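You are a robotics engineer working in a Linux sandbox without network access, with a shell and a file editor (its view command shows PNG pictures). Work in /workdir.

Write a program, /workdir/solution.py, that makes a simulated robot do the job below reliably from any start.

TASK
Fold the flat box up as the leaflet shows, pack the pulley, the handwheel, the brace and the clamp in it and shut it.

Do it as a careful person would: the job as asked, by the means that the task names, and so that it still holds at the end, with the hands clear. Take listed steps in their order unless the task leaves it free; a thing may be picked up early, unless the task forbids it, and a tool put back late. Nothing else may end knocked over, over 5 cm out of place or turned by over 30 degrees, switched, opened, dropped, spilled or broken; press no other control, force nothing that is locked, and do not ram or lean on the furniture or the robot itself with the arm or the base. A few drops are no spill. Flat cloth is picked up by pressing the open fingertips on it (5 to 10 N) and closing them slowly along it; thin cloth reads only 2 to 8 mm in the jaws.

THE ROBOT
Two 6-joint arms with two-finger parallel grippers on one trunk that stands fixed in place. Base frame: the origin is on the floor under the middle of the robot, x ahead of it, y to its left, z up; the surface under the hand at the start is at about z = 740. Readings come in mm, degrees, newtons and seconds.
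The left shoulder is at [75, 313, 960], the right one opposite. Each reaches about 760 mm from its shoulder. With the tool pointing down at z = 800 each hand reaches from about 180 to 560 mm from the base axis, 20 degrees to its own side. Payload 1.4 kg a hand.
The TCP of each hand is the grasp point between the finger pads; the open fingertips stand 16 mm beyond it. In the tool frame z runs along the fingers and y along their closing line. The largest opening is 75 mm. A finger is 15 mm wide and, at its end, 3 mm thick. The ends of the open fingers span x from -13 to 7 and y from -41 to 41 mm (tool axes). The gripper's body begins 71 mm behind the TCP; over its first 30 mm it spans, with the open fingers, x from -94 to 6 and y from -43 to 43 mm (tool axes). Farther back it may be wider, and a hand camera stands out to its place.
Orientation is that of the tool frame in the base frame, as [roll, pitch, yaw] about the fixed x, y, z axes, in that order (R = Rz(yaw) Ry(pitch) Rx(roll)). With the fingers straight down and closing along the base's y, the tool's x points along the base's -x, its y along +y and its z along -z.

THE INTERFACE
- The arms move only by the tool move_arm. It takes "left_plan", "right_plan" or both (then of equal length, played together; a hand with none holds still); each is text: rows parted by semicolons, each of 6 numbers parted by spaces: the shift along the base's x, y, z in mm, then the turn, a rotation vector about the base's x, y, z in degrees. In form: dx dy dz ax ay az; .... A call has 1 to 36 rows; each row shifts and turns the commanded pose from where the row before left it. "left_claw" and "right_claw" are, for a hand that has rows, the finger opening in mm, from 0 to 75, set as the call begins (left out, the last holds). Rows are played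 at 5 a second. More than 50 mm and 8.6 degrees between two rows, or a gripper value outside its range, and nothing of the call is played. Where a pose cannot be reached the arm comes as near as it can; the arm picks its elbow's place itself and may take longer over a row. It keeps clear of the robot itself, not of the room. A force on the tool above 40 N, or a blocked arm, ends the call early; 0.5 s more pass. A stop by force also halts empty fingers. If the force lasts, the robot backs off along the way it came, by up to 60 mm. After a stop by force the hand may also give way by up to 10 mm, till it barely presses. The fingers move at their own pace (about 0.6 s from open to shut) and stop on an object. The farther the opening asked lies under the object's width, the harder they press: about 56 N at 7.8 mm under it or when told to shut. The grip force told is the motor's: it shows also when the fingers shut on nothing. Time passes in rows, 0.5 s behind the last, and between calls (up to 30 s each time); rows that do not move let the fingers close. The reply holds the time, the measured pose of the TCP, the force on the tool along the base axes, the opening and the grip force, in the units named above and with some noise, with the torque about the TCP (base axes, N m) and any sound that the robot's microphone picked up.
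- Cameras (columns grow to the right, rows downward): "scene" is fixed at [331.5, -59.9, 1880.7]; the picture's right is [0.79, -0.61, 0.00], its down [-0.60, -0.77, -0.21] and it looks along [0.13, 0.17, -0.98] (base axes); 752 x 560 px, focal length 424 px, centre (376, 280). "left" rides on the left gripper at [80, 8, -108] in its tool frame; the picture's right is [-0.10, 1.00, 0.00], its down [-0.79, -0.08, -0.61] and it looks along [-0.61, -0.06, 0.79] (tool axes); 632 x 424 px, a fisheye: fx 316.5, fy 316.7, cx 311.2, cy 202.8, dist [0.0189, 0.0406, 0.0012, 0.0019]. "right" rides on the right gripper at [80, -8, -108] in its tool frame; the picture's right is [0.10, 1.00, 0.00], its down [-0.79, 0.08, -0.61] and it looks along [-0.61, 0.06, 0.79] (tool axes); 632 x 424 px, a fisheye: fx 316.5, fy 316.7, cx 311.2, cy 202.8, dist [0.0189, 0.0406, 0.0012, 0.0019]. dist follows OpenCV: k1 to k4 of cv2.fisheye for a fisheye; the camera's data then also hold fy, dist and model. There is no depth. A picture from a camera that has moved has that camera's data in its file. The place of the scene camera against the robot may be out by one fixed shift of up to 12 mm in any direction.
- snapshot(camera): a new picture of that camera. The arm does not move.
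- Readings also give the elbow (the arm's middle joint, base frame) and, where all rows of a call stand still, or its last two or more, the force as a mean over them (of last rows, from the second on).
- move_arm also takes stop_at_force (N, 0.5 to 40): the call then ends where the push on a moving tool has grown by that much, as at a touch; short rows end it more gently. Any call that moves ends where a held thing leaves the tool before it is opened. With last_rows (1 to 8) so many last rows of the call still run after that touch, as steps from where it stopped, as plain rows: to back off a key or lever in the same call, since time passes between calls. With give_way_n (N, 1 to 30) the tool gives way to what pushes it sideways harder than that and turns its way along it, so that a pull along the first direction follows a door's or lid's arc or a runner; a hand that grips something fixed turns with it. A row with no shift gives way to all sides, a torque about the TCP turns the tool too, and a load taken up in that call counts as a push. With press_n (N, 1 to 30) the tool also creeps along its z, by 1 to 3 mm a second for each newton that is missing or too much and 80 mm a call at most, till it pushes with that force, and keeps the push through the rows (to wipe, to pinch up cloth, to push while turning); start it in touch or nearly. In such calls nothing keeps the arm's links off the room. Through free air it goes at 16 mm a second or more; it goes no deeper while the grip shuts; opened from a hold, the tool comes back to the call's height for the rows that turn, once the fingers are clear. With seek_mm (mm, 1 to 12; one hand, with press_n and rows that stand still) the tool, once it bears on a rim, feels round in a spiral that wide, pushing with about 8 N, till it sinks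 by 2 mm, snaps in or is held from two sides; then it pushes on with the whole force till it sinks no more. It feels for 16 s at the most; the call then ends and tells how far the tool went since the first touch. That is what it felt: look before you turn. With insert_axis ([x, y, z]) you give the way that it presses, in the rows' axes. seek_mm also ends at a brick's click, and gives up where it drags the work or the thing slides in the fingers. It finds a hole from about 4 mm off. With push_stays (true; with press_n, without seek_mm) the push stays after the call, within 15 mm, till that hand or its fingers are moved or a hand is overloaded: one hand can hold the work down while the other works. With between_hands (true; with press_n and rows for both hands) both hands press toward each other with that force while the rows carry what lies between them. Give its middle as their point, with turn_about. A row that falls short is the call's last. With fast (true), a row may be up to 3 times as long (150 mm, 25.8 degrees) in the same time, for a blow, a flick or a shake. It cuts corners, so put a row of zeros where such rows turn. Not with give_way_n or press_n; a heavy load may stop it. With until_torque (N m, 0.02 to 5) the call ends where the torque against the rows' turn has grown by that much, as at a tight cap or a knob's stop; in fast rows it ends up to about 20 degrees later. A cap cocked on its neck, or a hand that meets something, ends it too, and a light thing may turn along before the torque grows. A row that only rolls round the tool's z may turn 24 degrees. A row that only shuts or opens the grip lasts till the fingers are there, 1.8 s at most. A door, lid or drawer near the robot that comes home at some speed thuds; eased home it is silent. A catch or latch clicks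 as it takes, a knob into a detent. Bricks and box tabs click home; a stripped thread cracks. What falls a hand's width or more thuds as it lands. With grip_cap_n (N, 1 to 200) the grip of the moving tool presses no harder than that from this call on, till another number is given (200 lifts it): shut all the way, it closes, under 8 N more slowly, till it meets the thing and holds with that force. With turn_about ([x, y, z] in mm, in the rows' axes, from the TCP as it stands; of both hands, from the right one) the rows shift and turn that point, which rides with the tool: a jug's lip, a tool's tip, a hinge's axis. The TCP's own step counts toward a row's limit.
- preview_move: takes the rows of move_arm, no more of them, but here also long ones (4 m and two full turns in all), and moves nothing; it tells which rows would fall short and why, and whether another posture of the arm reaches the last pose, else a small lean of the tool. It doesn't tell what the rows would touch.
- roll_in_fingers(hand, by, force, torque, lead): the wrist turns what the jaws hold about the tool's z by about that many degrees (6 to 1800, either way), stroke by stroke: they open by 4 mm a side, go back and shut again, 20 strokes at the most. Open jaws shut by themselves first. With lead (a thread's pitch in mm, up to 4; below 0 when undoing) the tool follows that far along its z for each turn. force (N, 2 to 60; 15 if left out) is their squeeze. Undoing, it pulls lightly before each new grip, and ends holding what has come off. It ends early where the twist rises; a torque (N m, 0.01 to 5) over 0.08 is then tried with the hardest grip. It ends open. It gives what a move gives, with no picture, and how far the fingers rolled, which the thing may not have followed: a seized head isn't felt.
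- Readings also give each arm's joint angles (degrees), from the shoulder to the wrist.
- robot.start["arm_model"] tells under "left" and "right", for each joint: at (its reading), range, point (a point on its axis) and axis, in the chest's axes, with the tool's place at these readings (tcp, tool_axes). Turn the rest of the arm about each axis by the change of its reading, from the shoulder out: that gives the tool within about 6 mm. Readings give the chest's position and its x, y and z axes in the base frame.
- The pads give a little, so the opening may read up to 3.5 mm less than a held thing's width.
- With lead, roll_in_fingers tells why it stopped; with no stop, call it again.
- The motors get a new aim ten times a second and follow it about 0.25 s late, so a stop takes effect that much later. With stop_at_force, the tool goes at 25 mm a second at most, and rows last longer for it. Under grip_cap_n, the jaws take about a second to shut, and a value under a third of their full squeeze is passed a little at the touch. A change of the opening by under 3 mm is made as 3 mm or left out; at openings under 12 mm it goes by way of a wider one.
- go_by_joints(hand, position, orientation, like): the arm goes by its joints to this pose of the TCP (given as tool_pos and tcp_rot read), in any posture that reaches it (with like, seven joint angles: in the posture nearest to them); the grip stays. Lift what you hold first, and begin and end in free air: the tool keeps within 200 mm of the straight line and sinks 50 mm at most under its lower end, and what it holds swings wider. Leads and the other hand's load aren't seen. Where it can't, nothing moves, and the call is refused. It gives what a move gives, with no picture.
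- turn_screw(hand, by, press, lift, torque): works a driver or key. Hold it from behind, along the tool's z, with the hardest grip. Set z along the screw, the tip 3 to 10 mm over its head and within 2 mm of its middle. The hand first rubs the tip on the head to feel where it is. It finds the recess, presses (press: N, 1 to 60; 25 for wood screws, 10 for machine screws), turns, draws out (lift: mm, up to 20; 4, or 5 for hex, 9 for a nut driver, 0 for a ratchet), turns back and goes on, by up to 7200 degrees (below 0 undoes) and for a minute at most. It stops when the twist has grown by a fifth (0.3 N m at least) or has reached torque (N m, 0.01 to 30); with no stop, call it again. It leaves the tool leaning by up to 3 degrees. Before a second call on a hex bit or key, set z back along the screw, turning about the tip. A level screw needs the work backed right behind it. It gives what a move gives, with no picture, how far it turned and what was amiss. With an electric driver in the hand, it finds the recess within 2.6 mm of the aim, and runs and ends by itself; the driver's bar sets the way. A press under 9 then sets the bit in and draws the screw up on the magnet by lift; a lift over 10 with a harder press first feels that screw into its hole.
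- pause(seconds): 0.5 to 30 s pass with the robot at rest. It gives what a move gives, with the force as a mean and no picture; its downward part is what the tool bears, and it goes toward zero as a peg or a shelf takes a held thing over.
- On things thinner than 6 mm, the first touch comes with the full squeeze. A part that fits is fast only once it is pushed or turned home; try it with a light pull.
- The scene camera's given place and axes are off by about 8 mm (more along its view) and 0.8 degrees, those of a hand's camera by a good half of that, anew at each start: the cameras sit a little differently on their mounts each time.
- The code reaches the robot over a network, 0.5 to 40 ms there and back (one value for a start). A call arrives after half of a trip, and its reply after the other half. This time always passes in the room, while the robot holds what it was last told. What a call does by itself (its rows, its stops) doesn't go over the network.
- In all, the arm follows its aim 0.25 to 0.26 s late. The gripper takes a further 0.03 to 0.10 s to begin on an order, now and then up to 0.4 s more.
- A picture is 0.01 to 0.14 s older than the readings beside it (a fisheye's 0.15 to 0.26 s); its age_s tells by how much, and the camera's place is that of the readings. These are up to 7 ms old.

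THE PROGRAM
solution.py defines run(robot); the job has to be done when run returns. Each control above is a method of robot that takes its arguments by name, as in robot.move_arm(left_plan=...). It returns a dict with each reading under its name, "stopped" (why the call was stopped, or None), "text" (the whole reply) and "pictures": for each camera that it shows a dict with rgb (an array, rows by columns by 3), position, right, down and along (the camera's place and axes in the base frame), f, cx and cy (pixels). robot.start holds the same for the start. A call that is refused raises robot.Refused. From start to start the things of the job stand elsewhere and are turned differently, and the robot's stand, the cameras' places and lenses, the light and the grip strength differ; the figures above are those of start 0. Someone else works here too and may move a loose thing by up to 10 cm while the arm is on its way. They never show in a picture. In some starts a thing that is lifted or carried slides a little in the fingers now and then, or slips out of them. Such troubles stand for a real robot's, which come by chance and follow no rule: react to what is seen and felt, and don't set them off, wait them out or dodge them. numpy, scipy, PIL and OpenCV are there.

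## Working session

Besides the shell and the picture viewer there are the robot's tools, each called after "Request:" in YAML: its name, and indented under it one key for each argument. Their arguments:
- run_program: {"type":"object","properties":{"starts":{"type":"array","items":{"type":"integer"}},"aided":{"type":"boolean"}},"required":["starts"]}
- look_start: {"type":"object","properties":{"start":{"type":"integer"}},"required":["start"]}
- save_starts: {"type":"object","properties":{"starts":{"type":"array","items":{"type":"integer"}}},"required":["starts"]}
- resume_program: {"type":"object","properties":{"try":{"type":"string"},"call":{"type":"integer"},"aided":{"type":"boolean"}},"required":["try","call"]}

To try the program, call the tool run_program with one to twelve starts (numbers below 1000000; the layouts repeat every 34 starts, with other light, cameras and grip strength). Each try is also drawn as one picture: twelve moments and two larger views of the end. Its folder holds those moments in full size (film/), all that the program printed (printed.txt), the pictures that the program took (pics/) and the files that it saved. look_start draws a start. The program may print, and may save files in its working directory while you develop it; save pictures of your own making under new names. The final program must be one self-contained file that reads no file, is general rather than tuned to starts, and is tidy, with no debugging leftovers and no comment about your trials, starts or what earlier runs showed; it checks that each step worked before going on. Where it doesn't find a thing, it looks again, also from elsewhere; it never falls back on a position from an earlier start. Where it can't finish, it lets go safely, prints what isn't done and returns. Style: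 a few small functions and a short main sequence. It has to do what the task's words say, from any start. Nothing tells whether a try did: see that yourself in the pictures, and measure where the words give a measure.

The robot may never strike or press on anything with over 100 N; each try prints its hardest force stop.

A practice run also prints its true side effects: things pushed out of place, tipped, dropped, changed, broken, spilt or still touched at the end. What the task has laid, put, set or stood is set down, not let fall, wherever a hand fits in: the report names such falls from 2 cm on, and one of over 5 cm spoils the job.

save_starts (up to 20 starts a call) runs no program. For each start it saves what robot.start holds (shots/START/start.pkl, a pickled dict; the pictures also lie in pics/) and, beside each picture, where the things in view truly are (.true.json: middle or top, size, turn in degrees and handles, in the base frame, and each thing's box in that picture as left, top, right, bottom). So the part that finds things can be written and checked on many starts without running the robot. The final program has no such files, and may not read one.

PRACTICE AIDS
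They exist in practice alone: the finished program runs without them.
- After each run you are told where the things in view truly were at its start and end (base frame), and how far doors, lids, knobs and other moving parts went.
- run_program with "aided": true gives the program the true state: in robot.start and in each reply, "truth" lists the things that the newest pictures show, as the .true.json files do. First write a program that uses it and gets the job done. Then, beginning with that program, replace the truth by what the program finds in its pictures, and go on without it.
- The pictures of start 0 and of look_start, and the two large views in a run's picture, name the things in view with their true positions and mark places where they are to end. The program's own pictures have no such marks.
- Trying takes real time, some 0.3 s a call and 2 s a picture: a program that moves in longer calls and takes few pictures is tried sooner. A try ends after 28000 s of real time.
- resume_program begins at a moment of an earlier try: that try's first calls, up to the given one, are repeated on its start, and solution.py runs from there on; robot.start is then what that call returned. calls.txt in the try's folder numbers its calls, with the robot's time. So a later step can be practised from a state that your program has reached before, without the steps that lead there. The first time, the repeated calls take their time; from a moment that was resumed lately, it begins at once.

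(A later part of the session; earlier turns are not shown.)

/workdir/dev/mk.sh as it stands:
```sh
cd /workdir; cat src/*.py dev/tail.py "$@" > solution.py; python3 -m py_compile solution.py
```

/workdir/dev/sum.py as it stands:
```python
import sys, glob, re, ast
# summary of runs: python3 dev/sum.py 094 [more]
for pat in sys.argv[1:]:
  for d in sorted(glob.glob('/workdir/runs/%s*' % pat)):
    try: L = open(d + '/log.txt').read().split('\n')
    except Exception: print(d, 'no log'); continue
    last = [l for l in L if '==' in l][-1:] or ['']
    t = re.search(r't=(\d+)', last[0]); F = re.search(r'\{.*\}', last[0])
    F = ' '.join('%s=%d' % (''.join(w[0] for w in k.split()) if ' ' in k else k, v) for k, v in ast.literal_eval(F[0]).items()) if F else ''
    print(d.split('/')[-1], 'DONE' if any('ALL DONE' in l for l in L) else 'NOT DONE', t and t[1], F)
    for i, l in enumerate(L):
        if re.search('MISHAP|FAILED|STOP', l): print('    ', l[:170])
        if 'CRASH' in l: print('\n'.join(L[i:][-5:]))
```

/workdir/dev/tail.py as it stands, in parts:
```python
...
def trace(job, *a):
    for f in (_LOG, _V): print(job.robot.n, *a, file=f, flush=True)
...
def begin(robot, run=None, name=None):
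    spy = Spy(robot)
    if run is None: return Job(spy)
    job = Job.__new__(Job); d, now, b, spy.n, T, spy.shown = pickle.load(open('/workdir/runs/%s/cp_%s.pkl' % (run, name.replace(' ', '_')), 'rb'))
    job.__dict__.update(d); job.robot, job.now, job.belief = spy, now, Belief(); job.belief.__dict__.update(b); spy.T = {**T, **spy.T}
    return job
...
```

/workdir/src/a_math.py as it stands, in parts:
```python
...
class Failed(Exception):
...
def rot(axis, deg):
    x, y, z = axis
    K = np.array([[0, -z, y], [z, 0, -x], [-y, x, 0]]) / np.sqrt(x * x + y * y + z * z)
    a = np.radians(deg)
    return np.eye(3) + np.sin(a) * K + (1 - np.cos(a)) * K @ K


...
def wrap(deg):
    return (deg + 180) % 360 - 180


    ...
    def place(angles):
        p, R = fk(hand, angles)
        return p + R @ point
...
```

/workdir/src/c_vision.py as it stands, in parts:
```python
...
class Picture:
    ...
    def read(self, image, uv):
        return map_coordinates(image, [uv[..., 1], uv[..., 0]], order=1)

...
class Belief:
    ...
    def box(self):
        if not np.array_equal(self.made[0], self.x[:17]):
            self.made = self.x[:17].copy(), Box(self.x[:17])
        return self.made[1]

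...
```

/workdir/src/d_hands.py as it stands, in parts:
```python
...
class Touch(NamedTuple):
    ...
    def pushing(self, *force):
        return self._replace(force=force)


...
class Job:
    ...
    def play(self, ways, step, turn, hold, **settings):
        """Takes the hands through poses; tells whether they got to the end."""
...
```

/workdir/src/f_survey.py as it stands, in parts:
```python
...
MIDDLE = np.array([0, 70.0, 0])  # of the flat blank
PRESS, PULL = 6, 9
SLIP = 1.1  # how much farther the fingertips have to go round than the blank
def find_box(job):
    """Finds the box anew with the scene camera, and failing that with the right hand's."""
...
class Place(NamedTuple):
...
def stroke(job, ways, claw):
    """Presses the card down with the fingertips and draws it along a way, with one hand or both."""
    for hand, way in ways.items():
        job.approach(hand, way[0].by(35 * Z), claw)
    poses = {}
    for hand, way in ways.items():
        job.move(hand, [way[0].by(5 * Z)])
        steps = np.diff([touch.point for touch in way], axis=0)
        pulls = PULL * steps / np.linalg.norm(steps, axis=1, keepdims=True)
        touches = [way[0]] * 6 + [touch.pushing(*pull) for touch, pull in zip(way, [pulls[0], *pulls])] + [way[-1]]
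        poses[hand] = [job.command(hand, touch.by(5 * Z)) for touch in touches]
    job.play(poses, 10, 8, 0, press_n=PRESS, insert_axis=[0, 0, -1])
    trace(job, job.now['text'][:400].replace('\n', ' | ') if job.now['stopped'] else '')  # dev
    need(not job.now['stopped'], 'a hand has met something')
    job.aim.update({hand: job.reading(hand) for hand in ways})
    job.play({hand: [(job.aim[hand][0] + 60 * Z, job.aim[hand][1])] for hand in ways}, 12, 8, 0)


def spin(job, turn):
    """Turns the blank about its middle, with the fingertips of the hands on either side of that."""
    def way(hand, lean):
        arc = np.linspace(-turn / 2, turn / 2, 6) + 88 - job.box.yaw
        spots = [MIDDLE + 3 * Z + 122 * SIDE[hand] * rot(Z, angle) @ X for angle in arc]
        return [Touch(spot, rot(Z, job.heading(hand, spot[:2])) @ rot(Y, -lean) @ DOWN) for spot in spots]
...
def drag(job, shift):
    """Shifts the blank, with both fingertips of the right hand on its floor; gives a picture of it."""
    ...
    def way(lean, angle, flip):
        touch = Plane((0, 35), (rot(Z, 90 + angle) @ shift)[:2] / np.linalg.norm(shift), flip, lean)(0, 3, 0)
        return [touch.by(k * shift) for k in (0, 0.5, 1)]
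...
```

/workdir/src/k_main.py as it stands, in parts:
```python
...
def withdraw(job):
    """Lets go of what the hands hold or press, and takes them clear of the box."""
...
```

Request:
run_program:
  starts: [18,1,8,22,24,0,3,17]
  aided: true

```text
start 18: the program ran to its end; ended at 151 s after 62 calls; force stops 0; side effects: none; picture: runs/102_start18/film.png
truly, at the start (base frame, mm): flat box middle [517.0, -354.0, 741.0], turned -161.0 degrees; pulley middle [380.0, 63.0, 753.0], turned -113.0 degrees; flat box inside top [517.0, -355.0, 743.0], turned -161.0 degrees; handwheel middle [350.0, -8.0, 753.0], turned -103.0 degrees; brace middle [452.0, 33.0, 753.0], turned -121.0 degrees; clamp middle [422.0, -39.0, 753.0], turned -88.0 degrees; order tray middle [401.0, 12.0, 745.0], turned -113.0 degrees; flat box right front ear middle [366.0, -290.0, 741.0], turned to -0.0 degrees (shut 90.0, open 0.0); flat box inner wall middle [462.0, -201.0, 741.0], turned to -0.0 degrees (shut 90.0, open 0.0); flat box wall top middle [471.0, -226.0, 741.0], turned to -0.0 degrees (shut 90.0, open 0.0); flat box front wall middle [480.0, -252.0, 741.0], turned to -0.0 degrees (shut 90.0, open 0.0); flat box right side middle [403.0, -394.0, 741.0], turned to 0.0 degrees (shut 90.0, open 0.0); flat box right back ear middle [439.0, -495.0, 741.0], turned to 0.0 degrees (shut 90.0, open 0.0); flat box left front ear middle [594.0, -210.0, 741.0], turned to -0.0 degrees (shut 90.0, open 0.0); flat box back wall middle [553.0, -456.0, 741.0], turned to -0.0 degrees (shut 90.0, open 0.0); flat box left side middle [630.0, -314.0, 741.0], turned to 0.0 degrees (shut 90.0, open 0.0)
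truly, at the end (base frame, mm): flat box middle [353.0, -297.0, 741.0], turned -178.0 degrees; pulley middle [380.0, 63.0, 753.0], turned -113.0 degrees; flat box inside top [353.0, -299.0, 743.0], turned -178.0 degrees; handwheel middle [350.0, -8.0, 753.0], turned -103.0 degrees; brace middle [452.0, 33.0, 753.0], turned -121.0 degrees; clamp middle [422.0, -39.0, 753.0], turned -88.0 degrees; flat box right lid wing middle [248.0, -514.0, 742.0], turned to 0.1 degrees (shut 90.0, open 0.0); flat box right back ear middle [235.0, -408.0, 742.0], turned to 0.2 degrees (shut 90.0, open 0.0); flat box lid middle [359.0, -508.0, 742.0], turned to -0.0 degrees (shut 90.0, open 0.0); flat box back wall middle [356.0, -405.0, 742.0], turned to 0.0 degrees (shut 90.0, open 0.0); flat box lid flap middle [361.0, -607.0, 742.0], turned to 0.2 degrees (shut 90.0, open 0.0); flat box right side middle [232.0, -300.0, 742.0], turned to 0.4 degrees (shut 90.0, open 0.0); flat box left lid wing middle [469.0, -508.0, 742.0], turned to 0.1 degrees (shut 90.0, open 0.0); flat box left back ear middle [476.0, -401.0, 742.0], turned to 0.3 degrees (shut 90.0, open 0.0); flat box left side middle [473.0, -294.0, 742.0], turned to 0.3 degrees (shut 90.0, open 0.0); flat box right front ear middle [229.0, -190.0, 742.0], turned to 0.3 degrees (shut 90.0, open 0.0)
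truly, parts that move: flat box right front ear turns from 90 (shut) to 0 (open) degrees: -0 at the start, -0.1 to 0.3 on the way, 0.3 at the end; flat box inner wall turns from 90 (shut) to 0 (open) degrees: -0 at the start, -0 to -0 on the way, 0 at the end; flat box wall top turns from 90 (shut) to 0 (open) degrees: -0 at the start, -0 to -0 on the way, 0 at the end; flat box front wall turns from 90 (shut) to 0 (open) degrees: -0 at the start, -0 to 0.2 on the way, 0.1 at the end; flat box right side turns from 90 (shut) to 0 (open) degrees: 0 at the start, 0 to 0.4 on the way, 0.4 at the end; flat box right back ear turns from 90 (shut) to 0 (open) degrees: 0 at the start, 0 to 0.2 on the way, 0.2 at the end; flat box left front ear turns from 90 (shut) to 0 (open) degrees: -0 at the start, -0 to -0 on the way, 0 at the end; flat box back wall turns from 90 (shut) to 0 (open) degrees: -0 at the start, -0 to 0.1 on the way, 0 at the end

start 1: the program ran to its end; ended at 214 s after 78 calls; force stops 0; side effects: none; picture: runs/102_start1/film.png
truly, at the start (base frame, mm): flat box middle [436.0, -255.0, 741.0], turned -149.0 degrees; pulley middle [416.0, 106.0, 753.0], turned -110.0 degrees; flat box inside top [437.0, -256.0, 743.0], turned -149.0 degrees; handwheel middle [389.0, 33.0, 753.0], turned -100.0 degrees; brace middle [489.0, 79.0, 753.0], turned -118.0 degrees; clamp middle [462.0, 6.0, 753.0], turned -85.0 degrees; flat box front wall middle [381.0, -162.0, 741.0], turned to -0.0 degrees (shut 90.0, open 0.0); flat box wall top middle [367.0, -138.0, 741.0], turned to -0.0 degrees (shut 90.0, open 0.0); flat box inner wall middle [353.0, -115.0, 741.0], turned to 0.0 degrees (shut 90.0, open 0.0); flat box right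 front ear middle [276.0, -222.0, 741.0], turned to -0.0 degrees (shut 90.0, open 0.0); order tray middle [439.0, 56.0, 745.0], turned -110.0 degrees; flat box left front ear middle [483.0, -99.0, 741.0], turned to -0.0 degrees (shut 90.0, open 0.0); flat box right side middle [333.0, -317.0, 741.0], turned to 0.0 degrees (shut 90.0, open 0.0); flat box left side middle [540.0, -193.0, 741.0], turned to 0.0 degrees (shut 90.0, open 0.0); flat box back wall middle [492.0, -348.0, 741.0], turned to -0.0 degrees (shut 90.0, open 0.0); flat box right back ear middle [388.0, -409.0, 741.0], turned to 0.0 degrees (shut 90.0, open 0.0)
truly, at the end (base frame, mm): flat box middle [357.0, -231.0, 741.0], turned 177.0 degrees; pulley middle [416.0, 106.0, 753.0], turned -110.0 degrees; flat box inside top [357.0, -233.0, 743.0], turned 177.0 degrees; handwheel middle [389.0, 33.0, 753.0], turned -100.0 degrees; brace middle [489.0, 79.0, 753.0], turned -118.0 degrees; clamp middle [462.0, 6.0, 753.0], turned -85.0 degrees; flat box right lid wing middle [236.0, -439.0, 742.0], turned to 0.2 degrees (shut 90.0, open 0.0); flat box lid flap middle [341.0, -540.0, 742.0], turned to 0.3 degrees (shut 90.0, open 0.0); flat box lid middle [346.0, -442.0, 741.0], turned to 0.0 degrees (shut 90.0, open 0.0); flat box right back ear middle [231.0, -332.0, 742.0], turned to 0.2 degrees (shut 90.0, open 0.0); flat box back wall middle [352.0, -339.0, 741.0], turned to -0.0 degrees (shut 90.0, open 0.0); flat box left lid wing middle [456.0, -451.0, 742.0], turned to 0.3 degrees (shut 90.0, open 0.0); flat box left back ear middle [472.0, -345.0, 742.0], turned to 0.2 degrees (shut 90.0, open 0.0); flat box right side middle [237.0, -225.0, 742.0], turned to 0.2 degrees (shut 90.0, open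 0.0); flat box left side middle [478.0, -238.0, 742.0], turned to 0.2 degrees (shut 90.0, open 0.0); fan carrier middle [636.0, 439.0, 764.0], turned 0.0 degrees
truly, parts that move: flat box front wall turns from 90 (shut) to 0 (open) degrees: -0 at the start, -0 to 0.1 on the way, 0 at the end; flat box wall top turns from 90 (shut) to 0 (open) degrees: -0 at the start, -0 to -0 on the way, 0 at the end; flat box inner wall turns from 90 (shut) to 0 (open) degrees: 0 at the start, 0 to 0 on the way, -0 at the end; flat box right front ear turns from 90 (shut) to 0 (open) degrees: -0 at the start, -0 to 0.1 on the way, 0.1 at the end; flat box left front ear turns from 90 (shut) to 0 (open) degrees: -0 at the start, -0 to 0.1 on the way, 0 at the end; flat box right side turns from 90 (shut) to 0 (open) degrees: 0 at the start, 0 to 0.2 on the way, 0.2 at the end; flat box left side turns from 90 (shut) to 0 (open) degrees: 0 at the start, 0 to 0.3 on the way, 0.2 at the end; flat box back wall turns from 90 (shut) to 0 (open) degrees: -0 at the start, -0 to 0.1 on the way, -0 at the end

start 8: the program ran to its end; ended at 167 s after 65 calls; force stops 0; side effects: none; picture: runs/102_start8/film.png
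truly, at the start (base frame, mm): flat box middle [408.0, -309.0, 742.0], turned -145.0 degrees; pulley middle [529.0, 67.0, 753.0], turned 156.0 degrees; flat box inside top [409.0, -310.0, 743.0], turned -145.0 degrees; handwheel middle [457.0, 98.0, 753.0], turned 166.0 degrees; brace middle [497.0, -4.0, 753.0], turned 148.0 degrees; clamp middle [426.0, 27.0, 753.0], turned -179.0 degrees; flat box right front ear middle [246.0, -287.0, 741.0], turned to 0.0 degrees (shut 90.0, open 0.0); flat box front wall middle [346.0, -220.0, 742.0], turned to 0.0 degrees (shut 90.0, open 0.0); flat box wall top middle [330.0, -197.0, 742.0], turned to -0.0 degrees (shut 90.0, open 0.0); flat box inner wall middle [315.0, -175.0, 742.0], turned to -0.0 degrees (shut 90.0, open 0.0); fan carrier middle [536.0, 439.0, 764.0], turned 0.0 degrees; flat box right side middle [309.0, -378.0, 742.0], turned to 0.0 degrees (shut 90.0, open 0.0); flat box left front ear middle [444.0, -150.0, 742.0], turned to 0.0 degrees (shut 90.0, open 0.0); flat box left side middle [507.0, -240.0, 742.0], turned to 0.0 degrees (shut 90.0, open 0.0); flat box right back ear middle [371.0, -466.0, 742.0], turned to -0.0 degrees (shut 90.0, open 0.0); flat box back wall middle [470.0, -397.0, 742.0], turned to -0.0 degrees (shut 90.0, open 0.0)
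truly, at the end (base frame, mm): flat box middle [344.0, -226.0, 741.0], turned -177.0 degrees; pulley middle [529.0, 67.0, 753.0], turned 156.0 degrees; flat box inside top [344.0, -227.0, 743.0], turned -177.0 degrees; handwheel middle [457.0, 98.0, 753.0], turned 166.0 degrees; brace middle [497.0, -4.0, 753.0], turned 148.0 degrees; clamp middle [426.0, 27.0, 753.0], turned -179.0 degrees; flat box right lid wing middle [246.0, -446.0, 742.0], turned to 0.4 degrees (shut 90.0, open 0.0); flat box lid flap middle [361.0, -535.0, 742.0], turned to 0.4 degrees (shut 90.0, open 0.0); flat box lid middle [356.0, -437.0, 741.0], turned to -0.0 degrees (shut 90.0, open 0.0); flat box right back ear middle [230.0, -340.0, 742.0], turned to 0.2 degrees (shut 90.0, open 0.0); flat box back wall middle [350.0, -334.0, 741.0], turned to 0.0 degrees (shut 90.0, open 0.0); flat box left lid wing middle [466.0, -433.0, 742.0], turned to 0.2 degrees (shut 90.0, open 0.0); flat box right side middle [223.0, -232.0, 742.0], turned to 0.2 degrees (shut 90.0, open 0.0); fan carrier middle [536.0, 439.0, 764.0], turned 0.0 degrees; flat box left back ear middle [470.0, -326.0, 742.0], turned to 0.8 degrees (shut 90.0, open 0.0); folded teal t-shirt middle [361.0, -841.0, 771.0], turned -89.0 degrees
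truly, parts that move: flat box right front ear turns from 90 (shut) to 0 (open) degrees: 0 at the start, 0 to 0.2 on the way, 0.2 at the end; flat box front wall turns from 90 (shut) to 0 (open) degrees: 0 at the start, 0 to 0.2 on the way, 0.2 at the end; flat box wall top turns from 90 (shut) to 0 (open) degrees: -0 at the start, -0 to -0 on the way, 0 at the end; flat box inner wall turns from 90 (shut) to 0 (open) degrees: -0 at the start, -0 to -0 on the way, 0 at the end; flat box right side turns from 90 (shut) to 0 (open) degrees: 0 at the start, 0 to 0.2 on the way, 0.2 at the end; flat box left front ear turns from 90 (shut) to 0 (open) degrees: 0 at the start, 0 to 0 on the way, 0 at the end; flat box left side turns from 90 (shut) to 0 (open) degrees: 0 at the start, 0 to 0.2 on the way, 0.1 at the end; flat box right back ear turns from 90 (shut) to 0 (open) degrees: -0 at the start, -0 to 0.2 on the way, 0.2 at the end

start 22: the program ran to its end; ended at 264 s after 97 calls; force stops 0; side effects: none; picture: runs/102_start22/film.png
truly, at the start (base frame, mm): flat box middle [325.0, -260.0, 741.0], turned 166.0 degrees; pulley middle [354.0, 127.0, 753.0], turned -176.0 degrees; flat box inside top [324.0, -262.0, 743.0], turned 166.0 degrees; handwheel middle [276.0, 121.0, 753.0], turned -166.0 degrees; brace middle [359.0, 49.0, 753.0], turned 176.0 degrees; clamp middle [281.0, 44.0, 753.0], turned -151.0 degrees; order tray middle [318.0, 85.0, 745.0], turned -176.0 degrees; flat box front wall middle [351.0, -155.0, 741.0], turned to -0.0 degrees (shut 90.0, open 0.0); flat box right side middle [208.0, -231.0, 741.0], turned to 0.0 degrees (shut 90.0, open 0.0); flat box back wall middle [299.0, -365.0, 741.0], turned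 to -0.0 degrees (shut 90.0, open 0.0); flat box wall top middle [357.0, -128.0, 741.0], turned to -0.0 degrees (shut 90.0, open 0.0); flat box inner wall middle [363.0, -102.0, 741.0], turned to 0.0 degrees (shut 90.0, open 0.0); flat box left side middle [442.0, -289.0, 741.0], turned to 0.0 degrees (shut 90.0, open 0.0); flat box right front ear middle [234.0, -125.0, 741.0], turned to -0.0 degrees (shut 90.0, open 0.0); flat box right back ear middle [182.0, -336.0, 741.0], turned to 0.0 degrees (shut 90.0, open 0.0); flat box left front ear middle [468.0, -182.0, 741.0], turned to -0.0 degrees (shut 90.0, open 0.0)
truly, at the end (base frame, mm): flat box middle [355.0, -216.0, 741.0], turned 176.0 degrees; pulley middle [354.0, 127.0, 753.0], turned -176.0 degrees; flat box inside top [355.0, -217.0, 743.0], turned 176.0 degrees; handwheel middle [276.0, 121.0, 753.0], turned -166.0 degrees; brace middle [359.0, 49.0, 753.0], turned 176.0 degrees; clamp middle [281.0, 44.0, 753.0], turned -151.0 degrees; flat box right lid wing middle [229.0, -421.0, 742.0], turned to 0.3 degrees (shut 90.0, open 0.0); flat box lid flap middle [332.0, -524.0, 742.0], turned to 0.4 degrees (shut 90.0, open 0.0); flat box lid middle [339.0, -426.0, 741.0], turned to -0.0 degrees (shut 90.0, open 0.0); flat box right back ear middle [227.0, -314.0, 742.0], turned to 0.2 degrees (shut 90.0, open 0.0); flat box back wall middle [347.0, -323.0, 741.0], turned to 0.0 degrees (shut 90.0, open 0.0); flat box left lid wing middle [449.0, -438.0, 742.0], turned to 0.4 degrees (shut 90.0, open 0.0); fan carrier middle [536.0, 489.0, 764.0], turned 0.0 degrees; flat box left back ear middle [467.0, -332.0, 742.0], turned to 0.2 degrees (shut 90.0, open 0.0); flat box right side middle [235.0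, -206.0, 742.0], turned to 0.3 degrees (shut 90.0, open 0.0); folded teal t-shirt middle [361.0, -791.0, 771.0], turned -89.0 degrees
truly, parts that move: flat box front wall turns from 90 (shut) to 0 (open) degrees: -0 at the start, -0 to 0.1 on the way, 0 at the end; flat box right side turns from 90 (shut) to 0 (open) degrees: 0 at the start, 0 to 0.3 on the way, 0.3 at the end; flat box back wall turns from 90 (shut) to 0 (open) degrees: -0 at the start, -0 to 0.1 on the way, 0 at the end; flat box wall top turns from 90 (shut) to 0 (open) degrees: -0 at the start, -0 to -0 on the way, 0 at the end; flat box inner wall turns from 90 (shut) to 0 (open) degrees: 0 at the start, 0 to 0 on the way, 0 at the end; flat box left side turns from 90 (shut) to 0 (open) degrees: 0 at the start, 0 to 0.3 on the way, 0.3 at the end; flat box right front ear turns from 90 (shut) to 0 (open) degrees: -0 at the start, -0 to -0 on the way, 0 at the end; flat box right back ear turns from 90 (shut) to 0 (open) degrees: 0 at the start, 0 to 0.2 on the way, 0.2 at the end

start 24: the program ran to its end; ended at 124 s after 47 calls; force stops 0; side effects: none; picture: runs/102_start24/film.png
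truly, at the start (base frame, mm): flat box middle [478.0, -169.0, 741.0], turned 160.0 degrees; pulley middle [633.0, 215.0, 753.0], turned -179.0 degrees; flat box inside top [478.0, -171.0, 743.0], turned 160.0 degrees; handwheel middle [555.0, 213.0, 753.0], turned -169.0 degrees; brace middle [634.0, 137.0, 753.0], turned 173.0 degrees; clamp middle [556.0, 135.0, 753.0], turned -154.0 degrees; flat box right side middle [365.0, -127.0, 741.0], turned to 0.0 degrees (shut 90.0, open 0.0); flat box right back ear middle [328.0, -228.0, 741.0], turned to 0.0 degrees (shut 90.0, open 0.0); flat box back wall middle [440.0, -271.0, 741.0], turned to -0.0 degrees (shut 90.0, open 0.0); flat box right front ear middle [404.0, -24.0, 741.0], turned to -0.0 degrees (shut 90.0, open 0.0); flat box right lid wing middle [300.0, -332.0, 741.0], turned to 0.0 degrees (shut 90.0, open 0.0); flat box front wall middle [516.0, -68.0, 741.0], turned to -0.0 degrees (shut 90.0, open 0.0); flat box lid middle [404.0, -367.0, 741.0], turned to -0.0 degrees (shut 90.0, open 0.0); flat box wall top middle [526.0, -42.0, 741.0], turned to -0.0 degrees (shut 90.0, open 0.0); flat box inner wall middle [535.0, -17.0, 741.0], turned to -0.0 degrees (shut 90.0, open 0.0); flat box left side middle [591.0, -212.0, 741.0], turned to 0.0 degrees (shut 90.0, open 0.0)
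truly, at the end (base frame, mm): flat box middle [352.0, -197.0, 741.0], turned 176.0 degrees; pulley middle [633.0, 215.0, 753.0], turned -179.0 degrees; flat box inside top [352.0, -199.0, 743.0], turned 176.0 degrees; handwheel middle [555.0, 213.0, 753.0], turned -169.0 degrees; brace middle [634.0, 137.0, 753.0], turned 173.0 degrees; clamp middle [556.0, 135.0, 753.0], turned -154.0 degrees; flat box lid flap middle [331.0, -506.0, 742.0], turned to 0.3 degrees (shut 90.0, open 0.0); flat box right lid wing middle [227.0, -404.0, 742.0], turned to 0.2 degrees (shut 90.0, open 0.0); flat box lid middle [338.0, -408.0, 742.0], turned to -0.0 degrees (shut 90.0, open 0.0); flat box right back ear middle [225.0, -297.0, 742.0], turned to 0.1 degrees (shut 90.0, open 0.0); flat box left lid wing middle [448.0, -419.0, 742.0], turned to 0.3 degrees (shut 90.0, open 0.0); flat box back wall middle [345.0, -305.0, 742.0], turned to 0.0 degrees (shut 90.0, open 0.0); flat box left back ear middle [465.0, -313.0, 742.0], turned to 0.2 degrees (shut 90.0, open 0.0); flat box right side middle [232.0, -189.0, 742.0], turned to 0.2 degrees (shut 90.0, open 0.0); flat box left side middle [472.0, -206.0, 742.0], turned to 0.2 degrees (shut 90.0, open 0.0); folded teal t-shirt middle [511.0, -791.0, 771.0], turned -89.0 degrees
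truly, parts that move: flat box right side turns from 90 (shut) to 0 (open) degrees: 0 at the start, 0 to 0.2 on the way, 0.2 at the end; flat box right back ear turns from 90 (shut) to 0 (open) degrees: 0 at the start, 0 to 0.1 on the way, 0.1 at the end; flat box back wall turns from 90 (shut) to 0 (open) degrees: -0 at the start, -0 to 0.1 on the way, 0 at the end; flat box right front ear turns from 90 (shut) to 0 (open) degrees: -0 at the start, -0 to -0 on the way, 0 at the end; flat box right lid wing turns from 90 (shut) to 0 (open) degrees: 0 at the start, 0 to 0.2 on the way, 0.2 at the end; flat box front wall turns from 90 (shut) to 0 (open) degrees: -0 at the start, -0 to 0.1 on the way, 0 at the end; flat box lid turns from 90 (shut) to 0 (open) degrees: -0 at the start, -0.1 to -0 on the way, -0 at the end; flat box wall top turns from 90 (shut) to 0 (open) degrees: -0 at the start, -0 to -0 on the way, 0 at the end

start 0: the program ran to its end; ended at 306 s after 116 calls; force stops 0; side effects: none; picture: runs/102_start0/film.png
truly, at the start (base frame, mm): flat box middle [519.0, -166.0, 741.0], turned 138.0 degrees; pulley middle [596.0, 177.0, 753.0], turned 166.0 degrees; flat box inside top [518.0, -167.0, 743.0], turned 138.0 degrees; handwheel middle [520.0, 195.0, 753.0], turned 176.0 degrees; brace middle [578.0, 101.0, 753.0], turned 158.0 degrees; clamp middle [502.0, 119.0, 753.0], turned -169.0 degrees; flat box right back ear middle [357.0, -164.0, 741.0], turned to 0.0 degrees (shut 90.0, open 0.0); flat box right side middle [430.0, -84.0, 741.0], turned to 0.0 degrees (shut 90.0, open 0.0); flat box right lid wing middle [293.0, -250.0, 741.0], turned to 0.0 degrees (shut 90.0, open 0.0); flat box back wall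 middle [446.0, -246.0, 741.0], turned to -0.0 degrees (shut 90.0, open 0.0); flat box lid middle [377.0, -322.0, 741.0], turned to 0.0 degrees (shut 90.0, open 0.0); flat box right front ear middle [504.0, -3.0, 741.0], turned to -0.0 degrees (shut 90.0, open 0.0); flat box lid flap middle [310.0, -395.0, 741.0], turned to 0.0 degrees (shut 90.0, open 0.0); flat box front wall middle [592.0, -86.0, 741.0], turned to -0.0 degrees (shut 90.0, open 0.0); flat box left back ear middle [535.0, -327.0, 741.0], turned to 0.0 degrees (shut 90.0, open 0.0); flat box wall top middle [611.0, -66.0, 741.0], turned to 0.0 degrees (shut 90.0, open 0.0)
truly, at the end (base frame, mm): flat box middle [335.0, -182.0, 742.0], turned 175.0 degrees; pulley middle [596.0, 177.0, 753.0], turned 166.0 degrees; flat box inside top [335.0, -184.0, 743.0], turned 175.0 degrees; handwheel middle [520.0, 195.0, 753.0], turned 176.0 degrees; brace middle [578.0, 101.0, 753.0], turned 158.0 degrees; clamp middle [502.0, 119.0, 753.0], turned -169.0 degrees; flat box lid flap middle [309.0, -491.0, 742.0], turned to 0.5 degrees (shut 90.0, open 0.0); flat box right lid wing middle [207.0, -387.0, 742.0], turned to 0.0 degrees (shut 90.0, open 0.0); flat box lid middle [317.0, -393.0, 741.0], turned to 0.0 degrees (shut 90.0, open 0.0); flat box right back ear middle [206.0, -279.0, 742.0], turned to 0.3 degrees (shut 90.0, open 0.0); flat box left lid wing middle [427.0, -405.0, 742.0], turned to 0.3 degrees (shut 90.0, open 0.0); flat box back wall middle [326.0, -290.0, 742.0], turned to -0.0 degrees (shut 90.0, open 0.0); flat box left back ear middle [446.0, -299.0, 742.0], turned to 0.6 degrees (shut 90.0, open 0.0); flat box right side middle [215.0, -172.0, 742.0], turned to 0.4 degrees (shut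 90.0, open 0.0); folded teal t-shirt middle [461.0, -791.0, 771.0], turned -89.0 degrees; folded teal t-shirt middle [469.0, -787.0, 750.0], turned -91.0 degrees
truly, parts that move: flat box right back ear turns from 90 (shut) to 0 (open) degrees: 0 at the start, 0 to 0.4 on the way, 0.3 at the end; flat box right side turns from 90 (shut) to 0 (open) degrees: 0 at the start, 0 to 0.4 on the way, 0.4 at the end; flat box right lid wing turns from 90 (shut) to 0 (open) degrees: 0 at the start, 0 to 0 on the way, 0 at the end; flat box back wall turns from 90 (shut) to 0 (open) degrees: -0 at the start, -0.1 to 0.1 on the way, -0 at the end; flat box lid turns from 90 (shut) to 0 (open) degrees: 0 at the start, 0 to 0 on the way, 0 at the end; flat box right front ear turns from 90 (shut) to 0 (open) degrees: -0 at the start, -0 to -0 on the way, 0 at the end; flat box lid flap turns from 90 (shut) to 0 (open) degrees: 0 at the start, 0 to 0.5 on the way, 0.5 at the end; flat box front wall turns from 90 (shut) to 0 (open) degrees: -0 at the start, -0 to 0.1 on the way, 0 at the end
calibrate left: the box is not as expected
calibrate left: the box is not as expected

start 3: the program ran to its end; ended at 120 s after 48 calls; force stops 0; side effects: none; picture: runs/102_start3/film.png
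truly, at the start (base frame, mm): flat box middle [305.0, -141.0, 741.0], turned 159.0 degrees; pulley middle [373.0, 259.0, 753.0], turned 163.0 degrees; flat box inside top [304.0, -143.0, 743.0], turned 159.0 degrees; handwheel middle [298.0, 282.0, 753.0], turned 173.0 degrees; brace middle [350.0, 184.0, 753.0], turned 155.0 degrees; clamp middle [275.0, 207.0, 753.0], turned -172.0 degrees; flat box front wall middle [343.0, -40.0, 741.0], turned to -0.0 degrees (shut 90.0, open 0.0); order tray middle [324.0, 233.0, 745.0], turned 163.0 degrees; flat box wall top middle [352.0, -14.0, 741.0], turned to -0.0 degrees (shut 90.0, open 0.0); flat box inner wall middle [362.0, 11.0, 741.0], turned to -0.0 degrees (shut 90.0, open 0.0); flat box right front ear middle [230.0, 4.0, 741.0], turned to -0.0 degrees (shut 90.0, open 0.0); flat box right side middle [192.0, -98.0, 741.0], turned to 0.0 degrees (shut 90.0, open 0.0); flat box left front ear middle [456.0, -81.0, 741.0], turned to -0.0 degrees (shut 90.0, open 0.0); flat box left side middle [417.0, -183.0, 741.0], turned to 0.0 degrees (shut 90.0, open 0.0); flat box back wall middle [266.0, -242.0, 741.0], turned to -0.0 degrees (shut 90.0, open 0.0); flat box right back ear middle [154.0, -199.0, 741.0], turned to 0.0 degrees (shut 90.0, open 0.0)
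truly, at the end (base frame, mm): flat box middle [332.0, -179.0, 741.0], turned 179.0 degrees; pulley middle [373.0, 259.0, 753.0], turned 163.0 degrees; flat box inside top [332.0, -181.0, 743.0], turned 179.0 degrees; handwheel middle [298.0, 282.0, 753.0], turned 173.0 degrees; brace middle [350.0, 184.0, 753.0], turned 155.0 degrees; clamp middle [275.0, 207.0, 753.0], turned -172.0 degrees; flat box lid flap middle [327.0, -489.0, 742.0], turned to 0.4 degrees (shut 90.0, open 0.0); flat box right lid wing middle [218.0, -392.0, 742.0], turned to 0.3 degrees (shut 90.0, open 0.0); flat box lid middle [329.0, -391.0, 742.0], turned to -0.0 degrees (shut 90.0, open 0.0); folded teal t-shirt middle [361.0, -641.0, 771.0], turned -89.0 degrees; folded teal t-shirt middle [370.0, -637.0, 750.0], turned -91.0 degrees; flat box right back ear middle [210.0, -285.0, 742.0], turned to 0.1 degrees (shut 90.0, open 0.0); flat box left lid wing middle [439.0, -395.0, 742.0], turned to 0.4 degrees (shut 90.0, open 0.0); flat box back wall middle [330.0, -288.0, 742.0], turned to 0.0 degrees (shut 90.0, open 0.0); order tray middle [324.0, 233.0, 745.0], turned 163.0 degrees; flat box left back ear middle [451.0, -289.0, 742.0], turned to 0.2 degrees (shut 90.0, open 0.0)
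truly, parts that move: flat box front wall turns from 90 (shut) to 0 (open) degrees: -0 at the start, -0 to -0 on the way, 0 at the end; flat box wall top turns from 90 (shut) to 0 (open) degrees: -0 at the start, -0 to -0 on the way, -0 at the end; flat box inner wall turns from 90 (shut) to 0 (open) degrees: -0 at the start, -0 to -0 on the way, -0 at the end; flat box right front ear turns from 90 (shut) to 0 (open) degrees: -0 at the start, -0 to 0.2 on the way, 0.2 at the end; flat box right side turns from 90 (shut) to 0 (open) degrees: 0 at the start, 0 to 0.2 on the way, 0.2 at the end; flat box left front ear turns from 90 (shut) to 0 (open) degrees: -0 at the start, -0 to 0.2 on the way, 0.2 at the end; flat box left side turns from 90 (shut) to 0 (open) degrees: 0 at the start, 0 to 0.2 on the way, 0.2 at the end; flat box back wall turns from 90 (shut) to 0 (open) degrees: -0 at the start, -0 to 0.1 on the way, 0 at the end

start 17: the program ran to its end; ended at 64 s after 26 calls; force stops 0; side effects: none; picture: runs/102_start17/film.png
truly, at the start (base frame, mm): flat box middle [327.0, -168.0, 741.0], turned -179.0 degrees; pulley middle [322.0, 108.0, 753.0], turned -12.0 degrees; flat box inside top [327.0, -170.0, 743.0], turned -179.0 degrees; handwheel middle [398.0, 92.0, 753.0], turned -2.0 degrees; brace middle [338.0, 184.0, 753.0], turned -20.0 degrees; clamp middle [414.0, 169.0, 753.0], turned 13.0 degrees; order tray middle [368.0, 138.0, 745.0], turned -12.0 degrees; flat box left side middle [448.0, -167.0, 741.0], turned to 0.0 degrees (shut 90.0, open 0.0); flat box back wall middle [328.0, -276.0, 741.0], turned to -0.0 degrees (shut 90.0, open 0.0); flat box front wall middle [326.0, -60.0, 741.0], turned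 to -0.0 degrees (shut 90.0, open 0.0); flat box left back ear middle [449.0, -274.0, 741.0], turned to 0.0 degrees (shut 90.0, open 0.0); flat box inner wall middle [326.0, -5.0, 741.0], turned to -0.0 degrees (shut 90.0, open 0.0); flat box right side middle [206.0, -169.0, 741.0], turned to 0.0 degrees (shut 90.0, open 0.0); flat box wall top middle [326.0, -32.0, 741.0], turned to -0.0 degrees (shut 90.0, open 0.0); flat box left front ear middle [447.0, -57.0, 741.0], turned to -0.0 degrees (shut 90.0, open 0.0); flat box right back ear middle [208.0, -277.0, 741.0], turned to 0.0 degrees (shut 90.0, open 0.0)
truly, at the end (base frame, mm): flat box middle [351.0, -198.0, 741.0], turned -179.0 degrees; pulley middle [322.0, 108.0, 753.0], turned -12.0 degrees; flat box inside top [351.0, -200.0, 743.0], turned -179.0 degrees; handwheel middle [398.0, 92.0, 753.0], turned -2.0 degrees; brace middle [338.0, 184.0, 753.0], turned -20.0 degrees; clamp middle [414.0, 169.0, 753.0], turned 13.0 degrees; flat box right lid wing middle [245.0, -415.0, 742.0], turned to 0.0 degrees (shut 90.0, open 0.0); flat box lid flap middle [357.0, -508.0, 742.0], turned to 0.0 degrees (shut 90.0, open 0.0); flat box lid middle [355.0, -409.0, 742.0], turned to -0.0 degrees (shut 90.0, open 0.0); flat box right back ear middle [233.0, -308.0, 742.0], turned to 0.1 degrees (shut 90.0, open 0.0); flat box back wall middle [353.0, -306.0, 742.0], turned to 0.0 degrees (shut 90.0, open 0.0); flat box left lid wing middle [466.0, -411.0, 742.0], turned to 0.0 degrees (shut 90.0, open 0.0); fan carrier middle [536.0, 489.0, 764.0], turned 0.0 degrees; flat box right side middle [231.0, -200.0, 742.0], turned to 0.1 degrees (shut 90.0, open 0.0); flat box left back ear middle [474.0, -304.0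, 742.0], turned to 0.2 degrees (shut 90.0, open 0.0); folded teal t-shirt middle [361.0, -791.0, 771.0], turned -89.0 degrees
truly, parts that move: flat box left side turns from 90 (shut) to 0 (open) degrees: 0 at the start, 0 to 0.2 on the way, 0.2 at the end; flat box back wall turns from 90 (shut) to 0 (open) degrees: -0 at the start, -0 to -0 on the way, 0 at the end; flat box front wall turns from 90 (shut) to 0 (open) degrees: -0 at the start, -0 to -0 on the way, 0 at the end; flat box left back ear turns from 90 (shut) to 0 (open) degrees: 0 at the start, 0 to 0.2 on the way, 0.2 at the end; flat box inner wall turns from 90 (shut) to 0 (open) degrees: -0 at the start, -0 to -0 on the way, -0 at the end; flat box right side turns from 90 (shut) to 0 (open) degrees: 0 at the start, 0 to 0.1 on the way, 0.1 at the end; flat box wall top turns from 90 (shut) to 0 (open) degrees: -0 at the start, -0 to -0 on the way, -0 at the end; flat box left front ear turns from 90 (shut) to 0 (open) degrees: -0 at the start, -0 to -0 on the way, -0 at the end
```

```bash
cd /workdir; grep -A12 CRASH runs/102_start17/log.txt | tail -8; grep -c CRASH runs/102_start*/log.txt | tr '\n' ' '; for s in 18 1 8 22 24 0 3; do echo -n "$s: "; grep " slide" runs/102_start$s/log.txt | sed 's/^\([0-9]*\) slide.*\[\([^]]*\)\]$/\1:\2/' | tr -s ' ' | tr '\n' '|'; echo; done; python3 dev/sum.py 102 | grep "STOP\|MISHAP" | cut -c1-170;  grep -B4 MISHAP runs/102_start0/moves.txt | cut -c1-140
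```

```text
  File "solution.py", line 1711, in go
    for s in todo: attempt(job, *s); checkpoint(job, title(*s[1:]))
                                     ~~~~~~~~~~^^^^^^^^^^^^^^^^^^^^
  File "solution.py", line 1690, in checkpoint
    pickle.dump(({k: v for k, v in job.__dict__.items() if k not in ('robot', 'now', 'belief')}, {k: v for k, v in job.now.items() if k != 'pictures'}, {k: v for k, v in job.belief.__dict__.items() if k != 'made'}, spy.n, spy.T, spy.shown), open('cp_%s.pkl' % name.replace(' ', '_'), 'wb'))
    ~~~~~~~~~~~^^^^^^^^^^^^^^^^^^^^^^^^^^^^^^^^^^^^^^^^^^^^^^^^^^^^^^^^^^^^^^^^^^^^^^^^^^^^^^^^^^^^^^^^^^^^^^^^^^^^^^^^^^^^^^^^^^^^^^^^^^^^^^^^^^^^^^^^^^^^^^^^^^^^^^^^^^^^^^^^^^^^^^^^^^^^^^^^^^^^^^^^^^^^^^^^^^^^^^^^^^^^^^^^^^^^^^^^^^^^^^^^^^^^^^^^^^^^^^^^^^^^^^^^^^^^^^^^^^^^^^^^^^^^^^^^^^^
_pickle.PicklingError: Can't pickle <class '<run_path>.Place'>: import of module '<run_path>' failed

runs/102_start0/log.txt:1 runs/102_start1/log.txt:1 runs/102_start17/log.txt:1 runs/102_start18/log.txt:1 runs/102_start22/log.txt:1 runs/102_start24/log.txt:1 runs/102_start3/log.txt:1 runs/102_start8/log.txt:1 18: 11: 517. -354. -160.5|19: 315.4 -284. -158.1|28: 286. -285.6 -158.5|35: 248.2 -291.2 -158.8|47: 262.6 -285. -177.6|54: 352.6 -297. -178.3|
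1: 11: 436. -254.9 -149.2|18: 270. -255. -146.8|30: 255.1 -229.5 -172. |37: 286. -228.8 -172.7|44: 257.6 -279. -172.8|51: 284. -235.6 -173.2|63: 289. -236.4 176.7|70: 357.4 -231. 177. |
8: 20: 303.4 -346.6 -145.6|27: 245.2 -269.6 -143.4|39: 241.4 -248.6 -165.9|50: 255. -248.6 -173.8|57: 344. -225.8 -176.7|
22: 11: 325. -260.1 166.3|18: 272. -269.4 166.4|30: 261.7 -271.3 176.1|37: 350.4 -217. 172.2|44: 287.8 -261.8 170.1|56: 281. -263.3 176.7|63: 357.2 -213.4 173.7|70: 293.4 -257. 172.2|82: 289.4 -260. 178.3|89: 355.4 -215.6 175.6|
24: 10: 478. -169. 160.|21: 455. -173. 168.|32: 444. -176. 176.|39: 352. -197.4 176. |
0: 20: 393. -188. 138.|31: 318. -190. 148.|38: 389. -186.6 148.4|50: 338.6 -185.1 159.4|57: 371.4 -183. 159.5|69: 338.6 -185. 167.4|74: 338.6 -185. 167.4|79: 338.6 -185. 167.4|90: 314.7 -182.2 172. |97: 348. -180.2 171.9|109: 335. -182. 175.|
3: 11: 305. -141. 159.|22: 289. -138. 172.|33: 282. -137. 177.|40: 331.8 -179.2 179.2|
     71 MISHAP calibrate left the box is not as expected  [ 338.6 -185.   167.4]
     76 MISHAP calibrate left the box is not as expected  [ 338.6 -185.   167.4]
69 choose spin l ['left', 10] 14
69 choose spin r ['right', 10] 29
70 stroke l [  7 -51  34] F [-3  3  1] w 0.0 g 39   
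71 look left 0.19/None [ 341.5 -187.   167.2] err [ 2.9 -2.  -0.2] 
71 MISHAP calibrate left the box is not as expected  [ 338.6 -185.   167.4]
--
74 choose spin l ['left', 10] 14
74 choose spin r ['right', 10] 29
75 stroke l [  6 -51  36] F [-5  4  0] w 0.0 g 43   
76 look left 0.20/None [ 341.5 -187.   167.2] err [ 2.9 -2.  -0.2] 
76 MISHAP calibrate left the box is not as expected  [ 338.6 -185.   167.4]
```

```bash
cd /workdir; sed -i "s/pickle.dump(({k: v for k, v in job.__dict__.items() if k not in ('robot', 'now', 'belief')}/pickle.dump(({**{k: v for k, v in job.__dict__.items() if k not in ('robot', 'now', 'belief')}, 'places': {tuple(k): v for k, v in job.places.items()}}/" dev/tail.py; for r in 102_start0 102_start1 102_start8 102_start24 101_start13; do echo "-- $r"; grep -A9 "choose spin l" runs/$r/moves.txt | grep "choose spin\|stroke" | awk '/choose/{printf "%s%s ",$4,$6; next} {a[++n]=$0} n==6{print substr(a[5],1,48) substr(a[6],1,48); n=0}' | head -3; done; grep -A11 "choose spin l" runs/102_start0/moves.txt | head -13 | cut -c1-100
```

```text
-- 102_start0
l20] r10] 27 stroke l [110  24   7] F [ -2  -1 -10] w 0.0 27 stroke r [-135  103    2] F [ 1  2 -9] w 0.0 
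l20] r10] 46 stroke l [91 -9  7] F [-3  0 -9] w 0.0 g 39  46 stroke r [-118  135    1] F [ 1  3 -8] w 0.0 
l20] r10] 65 stroke l [ 63 -31   8] F [ 2 -3 -9] w 0.0 g 365 stroke r [-94 170   4] F [ 7  1 -7] w 0.0 g 4
-- 102_start1
l30] r0] 26 stroke l [-107   23    6] F [  3   4 -10] w 026 stroke r [113 120   5] F [-1  2 -6] w 0.0 g 3
l20] r10] 59 stroke l [-48 -39   4] F [ 0  5 -7] w 0.0 g 359 stroke r [ 40 184   5] F [ 0 -2 -6] w 0.0 g 3
-- 102_start8
l30] r-12] 35 stroke l [-111   31    4] F [ 3  1 -8] w 0.0 35 stroke r [116 110   7] F [-2  5 -6] w 0.0 g 4
l20] r-12] 46 stroke l [-65 -26   3] F [ 4 -5 -7] w 0.0 g 446 stroke r [ 71 164   5] F [-3  1 -9] w 0.0 g 4
-- 102_start24
l30] r10] 17 stroke l [ 56 -31   4] F [ 3 -1 -9] w 0.0 g 317 stroke r [-89 172   4] F [ 4  1 -9] w 0.0 g 3
l30] r10] 28 stroke l [ 34 -41   4] F [ -8   4 -11] w 0.0 28 stroke r [-61 187   3] F [ 0  0 -8] w 0.0 g 3
-- 101_start13
l30] r10] 26 stroke l [ 26 188   6] F [ 3 -1 -7] w 0.0 g 326 stroke r [  1 -47   5] F [ 1  1 -9] w 0.0 g 3
l30] r0] 37 stroke l [-92 147   6] F [-5 -5 -6] w 0.0 g 337 stroke r [106   2   4] F [-1  0 -4] w 0.0 g 3
l20] r10] 48 stroke l [-71 -21   3] F [ 2 -6 -8] w 0.0 g 348 stroke r [ 60 176   5] F [ 1  0 -8] w 0.0 g 3
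20 choose spin l ['left', 20] 32
20 choose spin r ['right', 10] 15
21 stroke l [ 35 -47  38] F [ 0 -1 -1] w 0.0 g 38   
22 look left 1.00/0.5 [ 397.9 -188.6  137.6] err [ 5.3 -0.6 -0.1] 
23 stroke r [-31 183  39] F [ 1  0 -2] w 0.0 g 41   
24 look right 0.92/0.5 [ 397.4 -188.9  137.7] err [ 4.8 -0.9 -0. ] 
25 stroke l [ 36 -47  10] F [ 0  0 -1] w 0.0 g 39   
26 stroke r [-38 186   7] F [ 0  0 -1] w 0.0 g 41   
27 stroke l [110  24   7] F [ -2  -1 -10] w 0.0 g 39   
27 stroke r [-135  103    2] F [ 1  2 -9] w 0.0 g 41   
27 
28 stroke l [112  18  59] F [1 1 2] w 0.0 g 39   
--
```

```bash
cd /workdir; python3 - <<'E'
p='src/f_survey.py'; s=open(p).read()
s=s.replace('''        touches = [way[0]] * 6 + [touch.pushing(*pull) for touch, pull in zip(way, [pulls[0], *pulls])] + [way[-1]]
''','''        touches = [way[0]] * 5 + [touch.pushing(*pull) for touch, pull in zip(way, [pulls[0], *pulls])] + [way[-1]]
''').replace("job.play(poses, 10, 8, 0, press_n","job.play(poses, PACE, 8, 0, press_n").replace("PRESS, PULL = 6, 9","PRESS, PULL, PACE = 12, 8, 8")
open(p,'w').write(s)
E
cat > dev/g3.py <<'E'
def run(robot):
    global PRESS, PULL, PACE
    job = begin(robot, '102_start0', 'pull clear')
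    def mid():
        p = job.robot.place(); return p[:2] + (rot(Z, p[2]) @ MIDDLE)[:2], p[2]
    for v in ((12, 8, 8), (12, 4, 8), (6, 3, 8), (18, 10, 8), (12, 0, 8)):
        PRESS, PULL, PACE = v
        for turn in (45, -45, 12):
            try:
                off = np.array([340, -240]) - job.box(*MIDDLE)[:2]
                if np.abs(off).max() > 22:
                    m0, y0 = mid(); drag(job, off); m1, y1 = mid(); trace(job, 'RES drag', v, off, m1 - m0, round(wrap(y1 - y0)))
                m0, y0 = mid(); spin(job, turn); m1, y1 = mid()
                trace(job, 'RES', v, turn, round(wrap(y1 - y0)), m1 - m0)
            except Failed as e:
                trace(job, 'RES', v, turn, e); withdraw(job); find_box(job)
E
sh dev/mk.sh dev/g3.py; grep == runs/102_start0/log.txt
```

```text
11 == survey t=25 [ 519. -166.  138.] {}
20 == pull clear t=46 [ 393. -188.  138.] {}
```

Request:
resume_program:
  try: "102_start0"
  call: 20
  aided: true

```text
start 0: the program ran to its end; ended at 492 s after 170 calls; force stops 0; side effects: none; picture: runs/103_start0/film.png
truly, at the start (base frame, mm): flat box middle [519.0, -166.0, 741.0], turned 138.0 degrees; pulley middle [596.0, 177.0, 753.0], turned 166.0 degrees; flat box inside top [518.0, -167.0, 743.0], turned 138.0 degrees; handwheel middle [520.0, 195.0, 753.0], turned 176.0 degrees; brace middle [578.0, 101.0, 753.0], turned 158.0 degrees; clamp middle [502.0, 119.0, 753.0], turned -169.0 degrees; flat box right back ear middle [357.0, -164.0, 741.0], turned to 0.0 degrees (shut 90.0, open 0.0); flat box right side middle [430.0, -84.0, 741.0], turned to 0.0 degrees (shut 90.0, open 0.0); flat box right lid wing middle [293.0, -250.0, 741.0], turned to 0.0 degrees (shut 90.0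, open 0.0); flat box back wall middle [446.0, -246.0, 741.0], turned to -0.0 degrees (shut 90.0, open 0.0); flat box lid middle [377.0, -322.0, 741.0], turned to 0.0 degrees (shut 90.0, open 0.0); flat box right front ear middle [504.0, -3.0, 741.0], turned to -0.0 degrees (shut 90.0, open 0.0); flat box lid flap middle [310.0, -395.0, 741.0], turned to 0.0 degrees (shut 90.0, open 0.0); flat box front wall middle [592.0, -86.0, 741.0], turned to -0.0 degrees (shut 90.0, open 0.0); flat box left back ear middle [535.0, -327.0, 741.0], turned to 0.0 degrees (shut 90.0, open 0.0); flat box wall top middle [611.0, -66.0, 741.0], turned to 0.0 degrees (shut 90.0, open 0.0)
truly, at the end (base frame, mm): flat box middle [399.0, -232.0, 742.0], turned 106.0 degrees; pulley middle [596.0, 177.0, 753.0], turned 166.0 degrees; flat box inside top [398.0, -232.0, 743.0], turned 106.0 degrees; handwheel middle [520.0, 195.0, 753.0], turned 176.0 degrees; brace middle [578.0, 101.0, 753.0], turned 158.0 degrees; clamp middle [502.0, 119.0, 753.0], turned -169.0 degrees; flat box left lid wing middle [223.0, -396.0, 741.0], turned to 0.2 degrees (shut 90.0, open 0.0); flat box left back ear middle [328.0, -377.0, 742.0], turned to 0.0 degrees (shut 90.0, open 0.0); flat box left side middle [432.0, -348.0, 742.0], turned to 0.0 degrees (shut 90.0, open 0.0); flat box lid middle [196.0, -288.0, 741.0], turned to -0.1 degrees (shut 90.0, open 0.0); flat box back wall middle [295.0, -261.0, 742.0], turned to 0.0 degrees (shut 90.0, open 0.0); flat box lid flap middle [101.0, -315.0, 741.0], turned to 0.7 degrees (shut 90.0, open 0.0); flat box left front ear middle [538.0, -318.0, 742.0], turned to 0.2 degrees (shut 90.0, open 0.0); folded teal t-shirt middle [461.0, -791.0, 771.0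], turned -89.0 degrees; flat box right lid wing middle [163.0, -183.0, 741.0], turned to 0.1 degrees (shut 90.0, open 0.0); folded teal t-shirt middle [469.0, -787.0, 750.0], turned -91.0 degrees
truly, parts that move: flat box right back ear turns from 90 (shut) to 0 (open) degrees: 0 at the start, 0 to 1.4 on the way, 1.2 at the end; flat box right side turns from 90 (shut) to 0 (open) degrees: 0 at the start, 0 to 0.7 on the way, 0 at the end; flat box right lid wing turns from 90 (shut) to 0 (open) degrees: 0 at the start, 0 to 0.1 on the way, 0.1 at the end; flat box back wall turns from 90 (shut) to 0 (open) degrees: -0 at the start, -0.1 to 0.4 on the way, 0 at the end; flat box lid turns from 90 (shut) to 0 (open) degrees: 0 at the start, -0.7 to 0.1 on the way, -0.1 at the end; flat box right front ear turns from 90 (shut) to 0 (open) degrees: -0 at the start, -0 to 0.3 on the way, 0.3 at the end; flat box lid flap turns from 90 (shut) to 0 (open) degrees: 0 at the start, 0 to 0.7 on the way, 0.7 at the end; flat box front wall turns from 90 (shut) to 0 (open) degrees: -0 at the start, -0 to 0.2 on the way, -0 at the end
```

```bash
cd /workdir; grep RES runs/103*/log.txt | cut -d' ' -f3-
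```

```text
(12, 8, 8) 45 23 [-13.4  -8.9]
(12, 8, 8) -45 -39 [-9.1  2.9]
(12, 8, 8) 12 the box is not as expected
(12, 4, 8) 45 26 [-2.7 -2.3]
(12, 4, 8) -45 -38 [ 3.3 -5.6]
(12, 4, 8) 12 2 [-1.1  0.7]
(6, 3, 8) 45 33 [-1.2 -3.1]
(6, 3, 8) -45 -34 [-14.2   2.3]
drag (6, 3, 8) [29.5 16.4] [21.4 11.1] 0
(6, 3, 8) 12 the box is not as expected
(18, 10, 8) 45 35 [ 5.2 -2.9]
(18, 10, 8) -45 -50 [-4.5 -2.3]
(18, 10, 8) 12 10 [ 4.3 -1. ]
(12, 0, 8) 45 28 [-8.1 -0.3]
(12, 0, 8) -45 -29 [11.7 -8.5]
drag (12, 0, 8) [-1.8 22.5] [-1.1  7.2] 0
(12, 0, 8) 12 1 [-4.6 -0.4]
```

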